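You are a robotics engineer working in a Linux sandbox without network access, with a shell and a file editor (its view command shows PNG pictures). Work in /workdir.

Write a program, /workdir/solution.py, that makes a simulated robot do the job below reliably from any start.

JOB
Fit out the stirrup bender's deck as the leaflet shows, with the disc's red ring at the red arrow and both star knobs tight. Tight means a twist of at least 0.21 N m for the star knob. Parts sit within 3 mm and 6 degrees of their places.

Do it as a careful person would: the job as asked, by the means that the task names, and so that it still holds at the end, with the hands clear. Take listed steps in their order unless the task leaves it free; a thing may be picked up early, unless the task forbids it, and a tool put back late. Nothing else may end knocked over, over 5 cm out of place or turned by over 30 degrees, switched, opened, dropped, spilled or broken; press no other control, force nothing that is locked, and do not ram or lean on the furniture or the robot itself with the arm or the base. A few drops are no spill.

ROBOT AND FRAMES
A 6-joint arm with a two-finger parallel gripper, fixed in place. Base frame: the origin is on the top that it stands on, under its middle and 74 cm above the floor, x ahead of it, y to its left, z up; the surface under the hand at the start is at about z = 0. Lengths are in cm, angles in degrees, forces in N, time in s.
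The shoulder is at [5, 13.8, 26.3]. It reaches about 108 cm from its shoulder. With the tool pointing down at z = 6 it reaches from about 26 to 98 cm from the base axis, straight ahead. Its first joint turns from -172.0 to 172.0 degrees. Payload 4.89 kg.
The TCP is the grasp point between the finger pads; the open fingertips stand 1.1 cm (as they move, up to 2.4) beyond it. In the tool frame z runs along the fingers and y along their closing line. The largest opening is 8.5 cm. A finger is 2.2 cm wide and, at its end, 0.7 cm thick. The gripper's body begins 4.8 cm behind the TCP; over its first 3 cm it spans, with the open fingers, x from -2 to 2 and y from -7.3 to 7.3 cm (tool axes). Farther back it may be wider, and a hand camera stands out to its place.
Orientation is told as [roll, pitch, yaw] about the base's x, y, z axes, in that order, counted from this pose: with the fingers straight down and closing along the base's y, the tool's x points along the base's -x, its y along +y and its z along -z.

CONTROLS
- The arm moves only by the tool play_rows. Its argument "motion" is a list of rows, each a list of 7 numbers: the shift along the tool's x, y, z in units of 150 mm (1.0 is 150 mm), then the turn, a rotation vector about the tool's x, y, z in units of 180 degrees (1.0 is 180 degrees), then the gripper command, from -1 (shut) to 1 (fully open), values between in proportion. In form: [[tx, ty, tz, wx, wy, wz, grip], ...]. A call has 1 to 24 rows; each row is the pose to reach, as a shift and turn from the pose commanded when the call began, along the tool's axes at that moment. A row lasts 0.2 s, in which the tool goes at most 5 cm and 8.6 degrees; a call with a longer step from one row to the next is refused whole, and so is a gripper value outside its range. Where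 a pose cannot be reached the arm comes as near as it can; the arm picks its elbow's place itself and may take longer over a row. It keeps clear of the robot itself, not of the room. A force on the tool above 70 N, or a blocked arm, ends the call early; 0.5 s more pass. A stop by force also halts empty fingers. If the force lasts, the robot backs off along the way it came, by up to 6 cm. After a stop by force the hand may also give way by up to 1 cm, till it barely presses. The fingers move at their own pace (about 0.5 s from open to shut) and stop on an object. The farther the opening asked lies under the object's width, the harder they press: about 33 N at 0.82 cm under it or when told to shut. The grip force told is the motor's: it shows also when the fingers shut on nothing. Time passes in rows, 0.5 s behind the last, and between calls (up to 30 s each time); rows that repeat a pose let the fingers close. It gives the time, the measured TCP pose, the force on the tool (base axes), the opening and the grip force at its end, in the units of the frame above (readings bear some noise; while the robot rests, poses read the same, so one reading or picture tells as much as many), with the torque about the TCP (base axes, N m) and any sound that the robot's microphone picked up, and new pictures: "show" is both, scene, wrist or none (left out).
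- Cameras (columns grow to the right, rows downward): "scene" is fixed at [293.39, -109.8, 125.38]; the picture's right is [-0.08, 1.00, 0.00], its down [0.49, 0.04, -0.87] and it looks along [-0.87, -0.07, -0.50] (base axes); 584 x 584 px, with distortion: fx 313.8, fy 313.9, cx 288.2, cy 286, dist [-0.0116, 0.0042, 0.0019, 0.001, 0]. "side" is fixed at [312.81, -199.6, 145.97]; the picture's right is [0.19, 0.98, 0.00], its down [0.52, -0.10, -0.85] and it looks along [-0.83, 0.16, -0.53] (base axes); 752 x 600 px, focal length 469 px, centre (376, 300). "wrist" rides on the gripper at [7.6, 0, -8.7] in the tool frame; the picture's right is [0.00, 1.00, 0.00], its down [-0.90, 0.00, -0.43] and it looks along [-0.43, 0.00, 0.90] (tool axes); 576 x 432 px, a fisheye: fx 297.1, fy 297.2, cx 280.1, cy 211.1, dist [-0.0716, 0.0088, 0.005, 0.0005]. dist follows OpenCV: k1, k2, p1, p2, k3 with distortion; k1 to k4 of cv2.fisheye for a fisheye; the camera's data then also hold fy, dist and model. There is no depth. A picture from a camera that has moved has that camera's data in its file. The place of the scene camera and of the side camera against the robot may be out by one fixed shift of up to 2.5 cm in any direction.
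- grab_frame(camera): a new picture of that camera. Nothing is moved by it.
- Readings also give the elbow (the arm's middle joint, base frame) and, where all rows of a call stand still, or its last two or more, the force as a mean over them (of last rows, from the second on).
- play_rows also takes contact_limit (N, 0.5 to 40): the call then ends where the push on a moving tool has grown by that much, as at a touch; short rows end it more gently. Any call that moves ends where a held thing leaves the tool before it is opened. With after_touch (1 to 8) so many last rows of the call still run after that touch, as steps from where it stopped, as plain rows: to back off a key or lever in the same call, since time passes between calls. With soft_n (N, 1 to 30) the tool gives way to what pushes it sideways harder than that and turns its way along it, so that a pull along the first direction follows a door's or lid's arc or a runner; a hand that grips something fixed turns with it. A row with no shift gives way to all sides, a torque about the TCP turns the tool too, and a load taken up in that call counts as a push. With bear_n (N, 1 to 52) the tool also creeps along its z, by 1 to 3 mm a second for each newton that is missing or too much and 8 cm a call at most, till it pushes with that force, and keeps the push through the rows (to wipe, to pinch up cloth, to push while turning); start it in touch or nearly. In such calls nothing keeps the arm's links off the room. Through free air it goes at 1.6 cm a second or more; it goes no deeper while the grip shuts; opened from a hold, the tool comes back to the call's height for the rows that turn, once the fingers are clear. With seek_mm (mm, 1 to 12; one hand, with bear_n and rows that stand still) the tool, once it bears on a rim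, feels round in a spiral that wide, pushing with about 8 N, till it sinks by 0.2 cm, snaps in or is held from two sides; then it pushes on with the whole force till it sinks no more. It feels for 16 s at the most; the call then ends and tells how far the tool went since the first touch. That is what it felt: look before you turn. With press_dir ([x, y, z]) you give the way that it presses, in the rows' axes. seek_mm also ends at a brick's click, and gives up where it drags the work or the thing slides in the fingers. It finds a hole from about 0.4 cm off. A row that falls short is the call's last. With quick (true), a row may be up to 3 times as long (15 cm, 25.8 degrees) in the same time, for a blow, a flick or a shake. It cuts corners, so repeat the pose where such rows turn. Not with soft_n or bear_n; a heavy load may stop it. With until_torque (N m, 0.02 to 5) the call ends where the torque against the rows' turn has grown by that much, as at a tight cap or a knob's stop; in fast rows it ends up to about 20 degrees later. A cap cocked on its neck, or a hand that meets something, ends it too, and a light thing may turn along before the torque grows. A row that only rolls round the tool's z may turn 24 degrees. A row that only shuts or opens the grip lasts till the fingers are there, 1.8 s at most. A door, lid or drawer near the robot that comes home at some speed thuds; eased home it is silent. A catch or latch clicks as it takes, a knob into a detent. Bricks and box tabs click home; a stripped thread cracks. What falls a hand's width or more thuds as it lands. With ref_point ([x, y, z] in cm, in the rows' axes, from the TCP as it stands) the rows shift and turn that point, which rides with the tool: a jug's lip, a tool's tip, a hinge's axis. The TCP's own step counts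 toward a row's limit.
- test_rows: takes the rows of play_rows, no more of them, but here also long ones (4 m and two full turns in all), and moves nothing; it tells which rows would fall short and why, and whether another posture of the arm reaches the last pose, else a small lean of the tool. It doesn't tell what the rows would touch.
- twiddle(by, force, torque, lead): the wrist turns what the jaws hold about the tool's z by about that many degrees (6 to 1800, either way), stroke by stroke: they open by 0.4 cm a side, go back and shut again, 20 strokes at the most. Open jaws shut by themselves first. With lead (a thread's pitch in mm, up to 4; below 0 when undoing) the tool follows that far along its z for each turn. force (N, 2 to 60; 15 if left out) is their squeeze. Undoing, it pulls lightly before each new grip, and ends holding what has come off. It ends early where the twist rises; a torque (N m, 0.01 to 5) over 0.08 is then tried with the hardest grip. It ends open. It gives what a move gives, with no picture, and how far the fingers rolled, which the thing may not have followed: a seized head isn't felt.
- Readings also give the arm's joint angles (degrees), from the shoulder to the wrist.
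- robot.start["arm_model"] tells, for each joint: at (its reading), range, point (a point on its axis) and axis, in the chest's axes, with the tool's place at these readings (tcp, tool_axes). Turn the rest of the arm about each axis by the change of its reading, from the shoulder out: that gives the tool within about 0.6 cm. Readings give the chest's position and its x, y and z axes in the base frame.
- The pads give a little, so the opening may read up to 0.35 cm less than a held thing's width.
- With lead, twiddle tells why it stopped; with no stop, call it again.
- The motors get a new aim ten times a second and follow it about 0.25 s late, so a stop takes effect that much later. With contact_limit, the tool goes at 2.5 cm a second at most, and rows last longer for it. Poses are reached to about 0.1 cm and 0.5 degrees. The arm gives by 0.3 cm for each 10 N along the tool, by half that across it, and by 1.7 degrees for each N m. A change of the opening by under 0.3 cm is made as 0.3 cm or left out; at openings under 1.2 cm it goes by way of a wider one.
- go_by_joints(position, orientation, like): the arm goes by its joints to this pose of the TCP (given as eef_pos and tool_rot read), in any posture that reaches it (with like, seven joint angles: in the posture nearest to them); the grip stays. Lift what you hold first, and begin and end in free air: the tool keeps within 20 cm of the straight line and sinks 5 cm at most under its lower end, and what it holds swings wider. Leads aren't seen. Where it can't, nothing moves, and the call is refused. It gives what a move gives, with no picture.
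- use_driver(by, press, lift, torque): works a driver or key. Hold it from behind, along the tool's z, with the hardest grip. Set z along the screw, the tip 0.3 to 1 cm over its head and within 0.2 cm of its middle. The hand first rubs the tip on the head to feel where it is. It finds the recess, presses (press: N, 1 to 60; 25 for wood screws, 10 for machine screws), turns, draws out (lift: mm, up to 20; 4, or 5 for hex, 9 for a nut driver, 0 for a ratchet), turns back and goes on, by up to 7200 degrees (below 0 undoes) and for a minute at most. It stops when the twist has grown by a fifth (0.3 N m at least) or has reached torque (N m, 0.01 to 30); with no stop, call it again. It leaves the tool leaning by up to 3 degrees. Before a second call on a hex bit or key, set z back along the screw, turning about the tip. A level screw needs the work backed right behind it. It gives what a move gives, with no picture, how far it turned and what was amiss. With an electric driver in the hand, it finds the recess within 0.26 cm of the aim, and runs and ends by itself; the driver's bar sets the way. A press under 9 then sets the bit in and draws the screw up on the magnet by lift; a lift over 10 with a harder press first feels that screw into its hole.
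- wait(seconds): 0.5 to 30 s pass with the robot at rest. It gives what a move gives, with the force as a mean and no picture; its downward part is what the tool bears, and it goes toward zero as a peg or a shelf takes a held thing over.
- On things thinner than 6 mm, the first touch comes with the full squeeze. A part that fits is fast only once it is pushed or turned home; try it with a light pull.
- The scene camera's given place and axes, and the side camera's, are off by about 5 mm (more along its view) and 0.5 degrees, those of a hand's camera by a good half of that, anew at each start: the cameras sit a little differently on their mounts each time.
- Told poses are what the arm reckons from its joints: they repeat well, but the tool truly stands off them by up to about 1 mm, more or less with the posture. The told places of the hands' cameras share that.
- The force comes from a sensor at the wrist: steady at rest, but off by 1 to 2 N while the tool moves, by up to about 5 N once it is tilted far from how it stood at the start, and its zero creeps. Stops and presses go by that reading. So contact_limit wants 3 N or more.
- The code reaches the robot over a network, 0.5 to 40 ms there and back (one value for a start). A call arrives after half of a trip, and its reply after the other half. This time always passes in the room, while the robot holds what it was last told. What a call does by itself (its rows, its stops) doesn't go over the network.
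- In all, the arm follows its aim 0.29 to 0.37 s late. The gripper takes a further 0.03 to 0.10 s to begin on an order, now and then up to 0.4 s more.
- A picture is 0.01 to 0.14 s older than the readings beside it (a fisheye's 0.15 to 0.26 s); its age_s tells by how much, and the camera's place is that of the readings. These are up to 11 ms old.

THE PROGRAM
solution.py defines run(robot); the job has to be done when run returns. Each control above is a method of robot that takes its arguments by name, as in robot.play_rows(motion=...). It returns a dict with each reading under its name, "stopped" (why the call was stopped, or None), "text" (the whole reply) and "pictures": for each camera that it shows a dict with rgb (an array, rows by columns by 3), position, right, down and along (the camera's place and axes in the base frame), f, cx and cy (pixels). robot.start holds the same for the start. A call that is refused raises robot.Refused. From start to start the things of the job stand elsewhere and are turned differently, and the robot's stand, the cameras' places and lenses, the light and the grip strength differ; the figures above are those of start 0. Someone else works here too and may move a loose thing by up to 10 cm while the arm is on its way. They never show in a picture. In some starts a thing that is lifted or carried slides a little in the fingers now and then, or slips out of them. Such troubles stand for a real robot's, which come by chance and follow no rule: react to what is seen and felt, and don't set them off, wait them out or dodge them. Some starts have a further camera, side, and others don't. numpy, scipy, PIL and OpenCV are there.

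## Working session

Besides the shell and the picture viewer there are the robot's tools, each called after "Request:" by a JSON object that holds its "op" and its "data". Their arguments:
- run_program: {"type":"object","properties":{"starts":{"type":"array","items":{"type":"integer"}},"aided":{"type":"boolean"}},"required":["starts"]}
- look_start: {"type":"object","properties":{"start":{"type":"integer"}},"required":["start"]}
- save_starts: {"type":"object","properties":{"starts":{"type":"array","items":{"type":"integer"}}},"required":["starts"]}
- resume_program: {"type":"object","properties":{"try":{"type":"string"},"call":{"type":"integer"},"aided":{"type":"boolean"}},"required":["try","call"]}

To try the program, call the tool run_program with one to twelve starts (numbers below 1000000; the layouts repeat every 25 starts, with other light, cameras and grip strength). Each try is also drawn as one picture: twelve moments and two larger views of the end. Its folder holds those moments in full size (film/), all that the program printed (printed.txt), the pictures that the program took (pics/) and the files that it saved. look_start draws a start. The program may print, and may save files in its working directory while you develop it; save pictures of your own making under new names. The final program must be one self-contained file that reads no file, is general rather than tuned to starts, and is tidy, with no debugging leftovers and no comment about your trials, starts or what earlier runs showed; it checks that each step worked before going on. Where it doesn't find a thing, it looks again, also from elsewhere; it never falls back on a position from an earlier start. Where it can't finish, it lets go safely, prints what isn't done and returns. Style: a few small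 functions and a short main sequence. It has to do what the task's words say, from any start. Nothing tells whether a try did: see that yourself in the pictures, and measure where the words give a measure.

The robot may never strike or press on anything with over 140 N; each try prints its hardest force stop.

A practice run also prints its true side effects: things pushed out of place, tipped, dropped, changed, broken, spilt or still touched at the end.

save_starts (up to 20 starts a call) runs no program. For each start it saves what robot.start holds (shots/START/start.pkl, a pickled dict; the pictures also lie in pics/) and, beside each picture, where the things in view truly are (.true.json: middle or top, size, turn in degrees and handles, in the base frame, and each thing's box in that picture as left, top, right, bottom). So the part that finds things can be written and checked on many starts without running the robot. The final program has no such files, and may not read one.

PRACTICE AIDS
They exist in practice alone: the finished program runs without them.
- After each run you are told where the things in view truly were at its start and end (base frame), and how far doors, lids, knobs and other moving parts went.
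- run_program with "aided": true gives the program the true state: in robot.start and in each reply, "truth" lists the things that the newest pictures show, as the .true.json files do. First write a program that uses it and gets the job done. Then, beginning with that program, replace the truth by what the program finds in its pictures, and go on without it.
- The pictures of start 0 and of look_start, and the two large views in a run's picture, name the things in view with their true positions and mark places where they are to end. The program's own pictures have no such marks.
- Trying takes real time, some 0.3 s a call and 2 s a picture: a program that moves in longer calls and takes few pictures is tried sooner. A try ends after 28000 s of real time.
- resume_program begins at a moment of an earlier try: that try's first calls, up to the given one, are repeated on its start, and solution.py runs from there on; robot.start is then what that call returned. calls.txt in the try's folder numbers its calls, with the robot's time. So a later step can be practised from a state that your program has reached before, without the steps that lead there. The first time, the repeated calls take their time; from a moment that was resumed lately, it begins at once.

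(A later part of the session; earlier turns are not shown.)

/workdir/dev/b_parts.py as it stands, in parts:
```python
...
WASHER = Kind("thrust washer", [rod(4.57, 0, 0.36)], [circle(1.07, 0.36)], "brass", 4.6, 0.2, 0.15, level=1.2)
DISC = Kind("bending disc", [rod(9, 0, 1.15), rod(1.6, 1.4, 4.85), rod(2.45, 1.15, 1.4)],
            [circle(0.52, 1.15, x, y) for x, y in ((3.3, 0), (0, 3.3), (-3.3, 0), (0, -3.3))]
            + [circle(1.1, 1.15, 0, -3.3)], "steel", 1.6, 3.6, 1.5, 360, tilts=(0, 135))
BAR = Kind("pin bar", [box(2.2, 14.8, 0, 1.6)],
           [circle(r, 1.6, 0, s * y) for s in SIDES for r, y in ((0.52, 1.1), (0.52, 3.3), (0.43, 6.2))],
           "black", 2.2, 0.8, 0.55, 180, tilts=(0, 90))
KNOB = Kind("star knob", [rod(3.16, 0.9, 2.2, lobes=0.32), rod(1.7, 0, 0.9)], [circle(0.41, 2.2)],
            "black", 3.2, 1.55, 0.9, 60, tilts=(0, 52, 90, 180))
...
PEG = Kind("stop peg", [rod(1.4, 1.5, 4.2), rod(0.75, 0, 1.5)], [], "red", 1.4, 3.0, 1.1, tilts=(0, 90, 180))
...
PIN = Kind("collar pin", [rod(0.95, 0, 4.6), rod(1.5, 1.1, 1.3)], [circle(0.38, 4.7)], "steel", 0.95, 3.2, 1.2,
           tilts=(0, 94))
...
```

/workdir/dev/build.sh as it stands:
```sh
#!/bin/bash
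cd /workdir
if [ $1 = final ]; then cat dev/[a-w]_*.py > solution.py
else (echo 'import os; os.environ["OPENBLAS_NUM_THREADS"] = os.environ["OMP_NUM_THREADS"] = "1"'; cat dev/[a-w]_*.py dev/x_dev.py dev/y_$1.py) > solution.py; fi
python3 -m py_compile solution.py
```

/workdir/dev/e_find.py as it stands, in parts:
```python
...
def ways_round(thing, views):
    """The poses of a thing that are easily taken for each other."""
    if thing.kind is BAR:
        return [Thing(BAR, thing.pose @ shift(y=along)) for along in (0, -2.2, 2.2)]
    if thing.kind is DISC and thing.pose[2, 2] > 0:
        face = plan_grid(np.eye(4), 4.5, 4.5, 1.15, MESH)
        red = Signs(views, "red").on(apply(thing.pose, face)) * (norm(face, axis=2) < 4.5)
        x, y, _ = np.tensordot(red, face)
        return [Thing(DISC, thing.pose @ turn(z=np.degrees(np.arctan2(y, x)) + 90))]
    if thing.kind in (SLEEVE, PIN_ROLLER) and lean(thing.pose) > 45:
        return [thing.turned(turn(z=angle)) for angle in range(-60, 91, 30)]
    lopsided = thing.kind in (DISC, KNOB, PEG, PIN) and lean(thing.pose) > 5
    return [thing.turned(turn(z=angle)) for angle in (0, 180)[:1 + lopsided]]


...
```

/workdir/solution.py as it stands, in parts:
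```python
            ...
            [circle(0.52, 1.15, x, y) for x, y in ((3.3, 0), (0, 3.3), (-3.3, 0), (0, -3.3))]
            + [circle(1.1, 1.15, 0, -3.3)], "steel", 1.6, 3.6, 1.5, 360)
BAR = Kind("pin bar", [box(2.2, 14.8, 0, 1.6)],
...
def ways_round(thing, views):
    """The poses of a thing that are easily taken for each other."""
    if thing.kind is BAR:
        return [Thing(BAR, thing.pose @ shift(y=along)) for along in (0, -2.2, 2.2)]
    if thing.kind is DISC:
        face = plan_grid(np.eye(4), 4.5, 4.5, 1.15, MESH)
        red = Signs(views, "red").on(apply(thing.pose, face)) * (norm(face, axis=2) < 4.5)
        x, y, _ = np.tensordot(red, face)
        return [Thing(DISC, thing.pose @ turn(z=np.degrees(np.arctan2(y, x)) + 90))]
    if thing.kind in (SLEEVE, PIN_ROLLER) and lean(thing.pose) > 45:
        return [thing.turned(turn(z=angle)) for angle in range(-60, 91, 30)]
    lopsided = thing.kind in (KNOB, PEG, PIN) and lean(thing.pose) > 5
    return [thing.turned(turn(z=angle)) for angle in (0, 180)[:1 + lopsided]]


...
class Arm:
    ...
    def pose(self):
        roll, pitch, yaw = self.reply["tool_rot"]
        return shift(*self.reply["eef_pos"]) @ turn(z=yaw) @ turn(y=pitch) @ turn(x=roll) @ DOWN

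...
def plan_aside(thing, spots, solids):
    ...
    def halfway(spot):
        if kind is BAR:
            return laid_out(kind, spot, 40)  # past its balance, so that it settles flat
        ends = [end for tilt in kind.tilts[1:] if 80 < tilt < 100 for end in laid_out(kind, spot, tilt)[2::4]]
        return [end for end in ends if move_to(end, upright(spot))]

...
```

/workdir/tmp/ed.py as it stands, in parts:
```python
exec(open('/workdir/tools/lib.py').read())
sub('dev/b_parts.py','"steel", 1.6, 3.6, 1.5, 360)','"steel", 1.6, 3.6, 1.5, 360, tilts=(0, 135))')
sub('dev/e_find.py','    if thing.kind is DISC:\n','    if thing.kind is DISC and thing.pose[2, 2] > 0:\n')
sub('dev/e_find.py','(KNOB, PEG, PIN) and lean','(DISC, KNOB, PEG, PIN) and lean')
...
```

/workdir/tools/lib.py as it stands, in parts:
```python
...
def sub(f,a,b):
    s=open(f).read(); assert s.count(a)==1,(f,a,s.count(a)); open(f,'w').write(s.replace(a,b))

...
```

```bash
cd /workdir && cat dev/k_grasp.py dev/m_job.py
```

```text
# ---------------------------------------------------------------- choosing a grasp

SLACK = 1.1  # the fingers open this much wider than a part
LIFT = 8.0


@dataclass
class Grasp:
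    pick: np.ndarray  # the tool's pose
    held: Thing  # the part in the tool frame, once the fingers are shut
    width: float
    cost: float


def alike(thing):
    """All poses in which a part fills the same space."""
    kind, flips = thing.kind, [np.eye(4)]
    if kind in (WASHER, BAR, FEED_ROLLER, SLEEVE, PIN_ROLLER):
        flips.append(kind.solids[0].pose @ turn(x=180) @ inv(kind.solids[0].pose))
    every = kind.repeat if kind.repeat > 90 else 15
    return [thing.pose @ flip @ turn(z=angle) for flip in flips for angle in range(0, 360, every)]


def holds_of(kind):
    """The ways to hold a part, by its sides or by its ends.

    Each is a point on its axis, the fingertips' pose against that point, the width between them, how far
    they must reach past the point, and a cost.
    """
    tilts = [turn(y=tilt) @ DOWN for tilt in (*range(-170, 181, 10), -135, -45, 45, 135)
             if kind is not DISC or abs(tilt) <= 90]
    offsets = np.outer((0, -1.5, 1.5, -3, 3), (0, kind is BAR, kind is FEED_ROLLER))
    spins = (90, 270) if kind is BAR else range(0, 360, 15)
    for offset, spin, tilt in product(np.unique(offsets, axis=0), spins, tilts):
        yield offset + (0, 0, kind.grip), turn(z=spin) @ tilt, kind.width, 0.22, 14 * offset @ offset
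    for spin in spins if kind is KNOB else []:  # by its boss, when it lies on its face
        yield (0, 0, -0.15), turn(z=spin), 1.7, 0.9, 60
    length, radius = Thing(kind, np.eye(4)).points[:, 2].max(), min(solid.half[0] for solid in kind.solids)
    for end, tilt, aside in product((90, -90), tilts, (0, -0.7, 0.7)):
        tips, cost = turn(x=end) @ tilt @ shift(aside), 40 + 10 * abs(aside)
        if kind is FEED_ROLLER:  # by its shoulders, short of the axle
            yield (0, 0, 0), tips @ shift(z=-0.45 - kind.depth), 8.2, -0.5, cost
        elif kind not in (WASHER, DISC):
            yield (0, 0, length / 2), tips, length, 0.5 - radius, cost


def grasps_of(thing, most_lean):
    """The grasps that get a fair bite of a part and keep the fingers over the bench or the level it lies on."""
    kind, foot = thing.kind, thing.points[:, 2].min()
    levels = (foot, 0) if foot > 0.5 else (foot,)
    core = np.outer(kind.depth * np.linspace(-0.8, 0.8, 9), (0, 0, 1))
    for (point, hold, width, bite, cost), depth, level in product(holds_of(kind), (1, 0.6, 0.3, -0.2, -0.6), levels):
        tips = thing.pose @ shift(*point) @ hold @ shift(z=depth * kind.depth)
        if tips[2, 2] < -np.cos(np.radians(most_lean)):
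            rise = max(0.0, level + 0.06 - tips[2, 3] + abs(tips[2, :2]) @ (1.1, width / 2 + 1.25))
            x, _, z = apply(inv(shift(z=rise) @ tips) @ thing.pose, core + point).T
            if min(np.minimum(1.1 - abs(x), -z).max(), depth + 0.5) > bite:
                pick = shift(z=rise) @ tips @ shift(z=-tip_reach(width))
                cost += 50 * (1 - depth) + 10 * rise + 150 * (lean(pick) > 55)
                yield Grasp(pick, Thing(kind, inv(pick) @ thing.pose), width, cost)


def way_out(tool, rise=LIFT):
    """From a grasp: a short way straight up, unless the fingers reach in under something, then back along them."""
    lifted = shift(z=1.5) @ tool if lean(tool) < 62 and abs(tool[2, 1]) < 0.6 else tool @ shift(z=-1.5)
    return [lifted, lifted @ shift(z=-(rise - 1.5) / max(0.4, -tool[2, 2]))]


def strain(path, width, solids):
    """How much a way is disliked: for leaning, for tight room and for a twisted wrist."""
    hand, room = np.vstack(hand_blocks(width + SLACK) + hand_blocks(width)[:2]), 1.0
    for tool in path:
        room = min(room, room_at(tool, hand, solids))
        if room < 0.02 or apply(tool, hand)[:, 2].min() < 0:
            return np.inf
    return lean(path[0]) + 25 * (1 - room) ** 4 + abs(joints_for(path[0])[5]) / 30


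def plan_move(thing, goals, solids, most_lean):
    """The best grasp that takes a thing to one of the goal poses, and that goal; None if there is none."""
    best, lowest, known, goals = None, np.inf, {}, np.array(goals)
    for grasp in sorted(grasps_of(thing, min(72, most_lean + 30)), key=lambda grasp: grasp.cost + lean(grasp.pick)):
        places = goals @ inv(grasp.held.pose)
        places = places[places[:, 2, 2] < -np.cos(np.radians(most_lean))]
        if not len(places) or grasp.cost + lean(grasp.pick) + min(map(lean, places)) >= lowest:
            continue
        lifted, out = way_out(grasp.pick)
        cost = grasp.cost + strain([grasp.pick, lifted, *line(lifted, out, 3)], grasp.width, solids)
        for place in places:
            if cost + lean(place) < lowest:
                key = (place.round(2) + 0).tobytes()
                if key not in known:
                    known[key] = strain([shift(z=rise) @ place for rise in (0.2, 2, LIFT)], grasp.width, solids)
                if cost + known[key] < lowest:
                    best, lowest = (grasp, place @ grasp.held.pose), cost + known[key]
    return best


def handy_spots(spots, near, solids, count=3):
    """A few bare spots, well apart, that are roomy and easy to reach."""
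    spots = np.reshape(spots, (-1, 3))
    dislike = (abs(norm((spots - SHOULDER)[:, :2], axis=1) - 52) + np.maximum(abs(bearing(spots)), 60)
               + 0.3 * norm(spots - near, axis=1) - 3 * np.minimum(clearance(spots, solids), 12)
               - 3 * np.minimum(clearance(spots + (0, 0, 25), solids), 22))
    for _ in range(count):
        if np.isfinite(dislike).any():
            spot = spots[dislike.argmin()]
            dislike[norm(spots - spot, axis=1) < 10] = np.inf
            yield spot


def laid_out(kind, spot, tilt):
    """A part on a spot in various turns."""
    ways = range(0, 360, 45 if tilt or kind.repeat > 90 else 360)
    return [Thing(kind, shift(*spot) @ turn(z=bearing(spot) + way) @ turn(y=tilt)).resting() for way in ways]


def plan_aside(thing, spots, solids):
    """A move to a handy spot; or None.

    At best it leaves the part the right way up, else one move from that, else at least in the open.
    """
    def move_to(start, ends):
        return plan_move(start, [pose for end in ends for pose in alike(end)], solids, 52) if ends else None

    def upright(spot):
        return laid_out(kind, spot, kind.tilts[0])

    def halfway(spot):
        if kind in (DISC, BAR):
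            return laid_out(kind, spot, 40)  # past its balance, so that it settles flat
        ends = [end for tilt in kind.tilts[1:] if 80 < tilt < 100 for end in laid_out(kind, spot, tilt)[2::4]]
        return [end for end in ends if move_to(end, upright(spot))]

    def anyhow(spot):
        return [end for tilt in kind.tilts[1:] for end in laid_out(kind, spot, tilt)] if hemmed_in else []

    kind, hemmed_in = thing.kind, clearance(thing.points, solids).min() < 4
    for ends, spot in product((upright, halfway, anyhow), handy_spots(spots, thing.middle, solids)):
        move = move_to(thing, ends(spot))
        if move:
            return move
    return None


def rake_tips(thing, frame, on_top):
    """Fingertip poses behind a thing, or on its top, for drawing it along a frame's x axis."""
    x, _, z = apply(inv(frame), thing.points).T
    top = shift(max(0.0, x.max() - 1.15), 0, thing.solids[0].top - min(0.5, 0.9 * np.ptp(z)))
    for slant in range(20, 61, 5):
        behind = shift((x - (z - z.min()) * np.tan(np.radians(slant))).min() - 0.4, 0, z.min() + 0.15)
        yield frame @ (top if on_top else behind) @ turn(y=slant) @ shift(-1.1)
    if on_top:
        yield frame @ top @ shift(0.6)


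def plan_rake(thing, gap, solids):
    """The tool's pose and the shift with which the fingertips draw a thing into the open; or None."""
    outward = bearing(thing.middle)
    ways = outward + np.array([0, -45, 45, -90, 90, -135, 135, 180])
    if thing.kind is BAR:
        broadside = heading(thing.pose @ turn(z=90)) + np.array([-90, 90])
        ways = sorted(broadside, key=lambda way: -np.cos(np.radians(way - outward)))
    for length, on_top, way in product((12, 8, 4, 2), (False, True), ways):
        frame = shift(*thing.middle[:2]) @ turn(z=way)
        pull = shift(*(length * frame[:3, 0]))
        swept = np.vstack([apply(step, thing.points + (0, 0, 0.3)) for step in line(np.eye(4), pull, 1)])
        if clearance(swept, solids).min() <= 0.2:
            continue
        for tips, flip in product(rake_tips(thing, frame, on_top), (0, 180)):
            start = tips @ turn(z=flip) @ DOWN @ shift(z=-tip_reach(gap))
            lifted, out = way_out(start)
            path = [start, lifted, *line(lifted, out, 1), *line(start, pull @ start, 1), *way_out(pull @ start)]
            if np.isfinite(strain(path, gap - SLACK, solids)):
                return start, pull
    return None


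# ---------------------------------------------------------------- handling a part

def locate(cell, thing):
    """Takes a loose part off the list and measures it from above. Returns it with that view."""
    cell.loose.remove(thing)
    cell.last_known = thing
    views = cell.look_over([thing.middle], 19)
    seen, share = measure(thing, views, cell.solids(), 0.4)
    if share < 0.28 and traces_of(thing, views):
        raise Trouble(f"the {thing.kind.name} is no longer where it was")
    return seen, views


def last_look(cell, thing, views):
    """A part as it is seen from just over it."""
    late, others = cell.look(), cell.solids()
    seen, share = measure(thing, [late], others)
    if share < 0.25 and traces_of(thing, [late], others):
        raise Trouble(f"the {thing.kind.name} is no longer where it was")
    views = [*views, late] if norm(seen.middle - thing.middle) < 0.4 else [late]
    likelier, _ = best_of(measure(way, views, others) for way in ways_round(seen, views))
    if norm((likelier.pose - seen.pose)[:3, 3]) > 1.5:
        cell.loose.append(likelier)
        raise Trouble(f"the {thing.kind.name} lies otherwise than it seemed")
    return measure(seen, views, others, 0)[0]


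def pick_up(cell, thing, views, grasp):
    """Takes a part and lifts it clear."""
    arm = cell.arm
    cell.travel(way_out(grasp.pick)[1])
    arm.open_to(grasp.width + SLACK)
    arm.go(way_out(grasp.pick, 4)[1], 0.5, contact_limit=8)
    pick = last_look(cell, thing, views).pose @ inv(thing.pose) @ grasp.pick
    lifted, out = way_out(pick)
    if not arm.play(line(arm.aim, lifted, 0.5) + line(lifted, pick, 0.3), contact_limit=6):
        arm.play([shift(z=0.15) @ arm.aim])  # the fingertips come forward as they shut
    aside, _, short = (inv(arm.pose) @ pick)[:3, 3]
    if (arm.pose - pick)[2, 3] > 0.45:
        raise Trouble(f"the fingers met something on the way to the {thing.kind.name}")
    for opening in (grasp.width + 0.25, grasp.width - 0.1, 0):
        arm.open_to(opening)
    if abs(arm.gap - grasp.width) > 0.28:
        raise Trouble(f"the fingers missed the {thing.kind.name}")
    cell.held, cell.width = Thing(thing.kind, shift(aside, 0, short) @ grasp.held.pose), grasp.width
    arm.go(lifted, 0.5, contact_limit=25)
    arm.go(out, 1)
    check_hold(cell)


def measure_held(thing, view, frame, swings):
    """The best fit of a part that has slid down between the fingers and swung about the frame's y axis."""
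    starts = [frame @ turn(y=swing) @ shift(z=-drop) @ inv(frame) @ thing.pose
              for swing, drop in product(swings, np.arange(0, thing.kind.depth + 1.1, 0.25))]
    return best_of(measure(Thing(thing.kind, start), [view], within=0, spread=IN_HAND, frame=frame) for start in starts)


def check_hold(cell):
    """Looks at the part in the fingers and notes how it has slid or swung there."""
    arm, kind = cell.arm, cell.held.kind
    view = View(arm.snapshot(), cell.mount)
    if not cell.holding():
        raise Trouble(f"the {kind.name} slipped out")
    thing = Thing(kind, arm.pose @ cell.held.pose)
    frame = shift(*apply(thing.pose, (0, 0, kind.grip))) @ turn(z=heading(arm.pose @ turn(z=90)) - 90)
    seen, share = measure_held(thing, view, frame, [0])
    if share < 0.4:
        swung, better = measure_held(thing, view, frame, (-21, -14, -7, 7, 14, 21))
        if better > 1.7 * share:
            seen, share = swung, better
    slid = norm(seen.middle - thing.middle) > 0.25 or norm(rotvec(inv(thing.pose) @ seen.pose)) > 3
    if slid and share > max(0.33, 0.08 + measure(thing, [view], within=0, spread=UNMOVED)[1]):
        cell.held = Thing(kind, inv(arm.pose) @ seen.pose)


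def lower(cell, goal, entry):
    """Brings the held part over a goal pose and down until it bears."""
    arm = cell.arm
    height = max(entry + 3, LIFT - 1 - Thing(cell.held.kind, goal).points[:, 2].min())
    cell.travel(shift(z=height) @ goal @ inv(cell.held.pose))
    check_hold(cell)
    place = goal @ inv(cell.held.pose)
    arm.go(shift(z=entry + 2) @ place, 0.5, contact_limit=8)
    if arm.play(line(arm.aim, shift(z=entry + 0.5) @ place, 0.4), contact_limit=5):
        arm.play(line(arm.aim, shift(z=-1) @ place, 0.12), contact_limit=5)


def height_over(cell, goal):
    return (cell.arm.pose @ cell.held.pose - goal)[2, 3]


def insert(cell, goal, entry):
    """Lowers the held part into its seat, feeling for the way in if it lands on the rim."""
    arm = cell.arm
    for seek in (2, 4):
        lower(cell, goal, entry)
        if height_over(cell, goal) > 0.3:
            arm.play([arm.aim] * 6, bear_n=10, seek_mm=seek, press_dir=(-arm.aim[2, :3]).tolist())
        if height_over(cell, goal) <= 0.3:
            return
        check_hold(cell)
        if -0.3 <= height_over(cell, goal) <= 0.55:
            return
        arm.go(shift(z=3) @ arm.aim, 0.5, contact_limit=25)
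    raise Trouble(f"the {cell.held.kind.name} does not go in")


def let_go(cell):
    """Opens the fingers a little and draws them up out of everything."""
    arm = cell.arm
    if cell.held:
        cell.last_known, cell.held = Thing(cell.held.kind, arm.pose @ cell.held.pose), None
    if arm.opening == 0:
        arm.open_to(arm.gap + SLACK)
    rise = LIFT + 4 - arm.pose[2, 3]
    for tool in way_out(arm.aim, max(5.5, rise)) if rise > 0 else []:
        arm.play(line(arm.aim, tool, 1))


def rake_out(cell, thing):
    """Draws a part that the fingers cannot get round out into the open."""
    arm, gap = cell.arm, 1.5 if thing.kind.width > 1.5 else 0.3
    stroke = plan_rake(thing, gap, cell.solids())
    if not stroke:
        raise Trouble(f"the fingers cannot get at the {thing.kind.name}")
    start, pull = stroke
    lifted, out = way_out(start)
    cell.travel(out)
    arm.open_to(gap)
    arm.go(lifted, 0.5, contact_limit=8)
    arm.play(line(lifted, start, 0.15), contact_limit=10)
    arm.go(pull @ arm.aim, 0.5, contact_limit=25)
    let_go(cell)
    search_near(cell, Thing(thing.kind, shift(*pull[:3, 3] / 2) @ thing.pose))


def set_aside(cell, thing, views):
    """Puts a part down at a handier spot, or in a handier way."""
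    move = plan_aside(thing, cell.spots, cell.solids())
    if not move:
        return rake_out(cell, thing)
    grasp, goal = move
    pick_up(cell, thing, views, grasp)
    lower(cell, goal, 0)
    let_go(cell)
    search_near(cell, Thing(thing.kind, goal))


def free_hand(cell):
    """Puts down what the fingers still hold, on bare bench if there is a way, and draws back."""
    arm = cell.arm
    if cell.holding():
        arm.play(line(arm.aim, shift(z=max(0.0, 14 - arm.pose[2, 3])) @ arm.aim, 0.5), contact_limit=25)
        here = arm.aim @ cell.held.pose
        roomy = [spot for spot in cell.spots if clearance(spot, cell.solids()) > 9]
        for spot in sorted(roomy, key=lambda spot: norm(spot - here[:3, 3]))[:40:4]:
            path = cell.route(shift(*(spot - here[:3, 3])[:2]) @ arm.aim, 10)
            if path:
                arm.play(path)
                break
    if cell.holding():
        drop = apply(arm.aim, cell.load())[:, 2].min() + 0.5
        arm.play(line(arm.aim, shift(z=-drop) @ arm.aim, 0.3), contact_limit=5)
    let_go(cell)


# ---------------------------------------------------------------- the job

@dataclass
class Seat:
    kind: Kind
    pose: np.ndarray  # in the deck's frame
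    entry: float  # how far above that the part first meets its counterpart


SEATS = [Seat(WASHER, shift(0, 0, 3), 1.3),
         Seat(DISC, shift(0, 0, 3.4), 0.9),
         *(Seat(BAR, shift(7.6 * side, 0, 3), 2.4) for side in SIDES),
         *(Seat(KNOB, shift(7.6 * side, 6.2, 4.6), 0.8) for side in SIDES),
         *(Seat(FEED_ROLLER, shift(13.7 * side, 0, 3.58) @ turn(x=90), 1.4) for side in SIDES),
         Seat(PEG, shift(0, 6.4, 1.5), 1.5),
         Seat(SLEEVE, shift(0, 0, 4.8), 3.6),
         *(Seat(PIN, shift(x, -3.3, 3.5), 1.2) for x in (0, -7.6)),
         *(Seat(PIN_ROLLER, shift(x, -3.3, 4.8), 3.35) for x in (0, -7.6))]
KNOB_TORQUE, KNOB_PITCH = 0.33, 1.25  # N m, mm


def screw_on(cell, goal, entry):
    """Stands the held knob on its stud and turns it until it is tight."""
    arm = cell.arm
    lower(cell, shift(z=entry) @ goal, 0)
    if not cell.holding() or abs(height_over(cell, goal) - entry) > 0.35 or lean(arm.pose) > 4:
        raise Trouble("the star knob does not stand square on its stud")
    for _ in range(6):
        arm.twiddle(by=1800, force=15, torque=KNOB_TORQUE, lead=KNOB_PITCH)
        if "torque asked" in (arm.reply["stopped"] or ""):
            return
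    let_go(cell)
    raise Trouble("the star knob does not tighten")


def is_seated(cell, part, views):
    """Whether the views show a part in its seat."""
    seen, share = measure(part, views, cell.solids(but=part), 0.65)
    return share > 0.3 and norm(seen.middle - part.middle) < 0.4


def next_part(cell, seated):
    """A loose part that the seated one would pen in, or else one that suits the seat; None if there is none."""
    parts = [thing for thing in cell.loose if thing.kind.width]
    in_the_way = [part for part in parts if clearance(part.points, seated.solids).min() < 2]
    return next(iter(in_the_way + [part for part in parts[::-1] if part.kind is seated.kind]), None)


def move_part(cell, thing, seated, entry):
    """Takes a part to the seat or, if it cannot go there in one move, aside. Tells whether the seat is filled."""
    thing, views = locate(cell, thing)
    move = thing.kind is seated.kind and plan_move(thing, alike(seated), cell.solids(), 2 if thing.kind is KNOB else 25)
    if not move:
        set_aside(cell, thing, views)
        return False
    grasp, goal = move
    pick_up(cell, thing, views, grasp)
    (screw_on if thing.kind is KNOB else insert)(cell, goal, entry)
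    let_go(cell)
    if not (is_seated(cell, seated, [cell.look()]) or is_seated(cell, seated, cell.look_round(seated.middle))):
        raise Trouble(f"the {thing.kind.name} is not in its seat")
    cell.fixed.append(seated)
    return True


def fill(cell, seat):
    """Fills a seat. After any trouble it frees the hand, finds the part anew and starts over."""
    seated, astray = Thing(seat.kind, cell.deck.pose @ seat.pose), False
    for _ in range(12):
        try:
            if astray:
                astray = False
                search_near(cell, cell.last_known)
            for _ in range(2):
                if not next_part(cell, seated):
                    survey(cell, fallen=True)
            thing = next_part(cell, seated)
            if not thing:
                break
            if move_part(cell, thing, seated, seat.entry):
                return
        except (Trouble, cell.arm.robot.Refused) as trouble:
            print(f"{seat.kind.name}: {trouble}; looking again")
            free_hand(cell)
            astray = True
    raise Trouble(f"the {seat.kind.name} could not be {'fitted' if astray or next_part(cell, seated) else 'found'}")


def unseated(cell):
    """The names of the fitted parts that a last look from above does not show in their seats."""
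    views = cell.look_over(cell.round_deck([(-9, 0), (9, 0), (0, -10)]), 27)
    return [part.kind.name for part in cell.fixed
            if part.kind.width and part.kind is not WASHER and not is_seated(cell, part, views)]


def run(robot):
    cell, to_do = Cell(robot), list(SEATS)
    try:
        views = measure_deck(cell, find_deck(cell))
        survey(cell, find_leaflet(cell, views))
        while to_do:
            fill(cell, to_do[0])
            to_do.pop(0)
        doubtful = ", ".join(unseated(cell))
        print(f"Not seen in place: {doubtful}" if doubtful else "The deck is fitted out and both knobs are tight.")
    except Exception as trouble:
        print(f"Stopped: {trouble}. Not fitted: {', '.join(seat.kind.name for seat in to_do) or 'nothing'}")
        free_hand(cell)
```

```bash
cd /workdir && mkdir -p old/exp_disc && cp dev/*.py old/exp_disc/ && python3 - <<'E'
exec(open('/workdir/tools/lib.py').read())
sub('dev/b_parts.py', '"steel", 1.6, 3.6, 1.5, 360, tilts=(0, 135))', '"steel", 1.6, 3.6, 1.5, 360)')
sub('dev/e_find.py', 'if thing.kind is DISC and thing.pose[2, 2] > 0:', 'if thing.kind is DISC:')
sub('dev/e_find.py', '(DISC, KNOB, PEG, PIN)', '(KNOB, PEG, PIN)')
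sub('dev/k_grasp.py', '''135)
             if kind is not DISC or abs(tilt) <= 90]''', '135)]')
sub('dev/k_grasp.py', 'elif kind not in (WASHER, DISC):', 'elif kind is not WASHER:')
sub('dev/k_grasp.py', 'if kind in (DISC, BAR):', 'if kind is BAR:')
E
dev/build.sh final; awk 'length>120' solution.py; wc solution.py; grep -n "DISC" solution.py; ls; ls runs 2>/dev/null | tail -5
```

```text
 1440  8724 68608 solution.py
169:DISC = Kind("bending disc", [rod(9, 0, 1.15), rod(1.6, 1.4, 4.85), rod(2.45, 1.15, 1.4)],
208:STOCK = {DISC: 1, BAR: 2, FEED_ROLLER: 2, WASHER: 1, SLEEVE: 1, KNOB: 2, PEG: 1, PIN_ROLLER: 2,
675:    if thing.kind is DISC:
679:        return [Thing(DISC, thing.pose @ turn(z=np.degrees(np.arctan2(y, x)) + 90))]
1343:         Seat(DISC, shift(0, 0, 3.4), 0.9),
__pycache__
dev
old
pics
runs
shots
solution.py
start0
tmp
tools
030_start215
030_start216
030_start218
030_start219
030_start221
```

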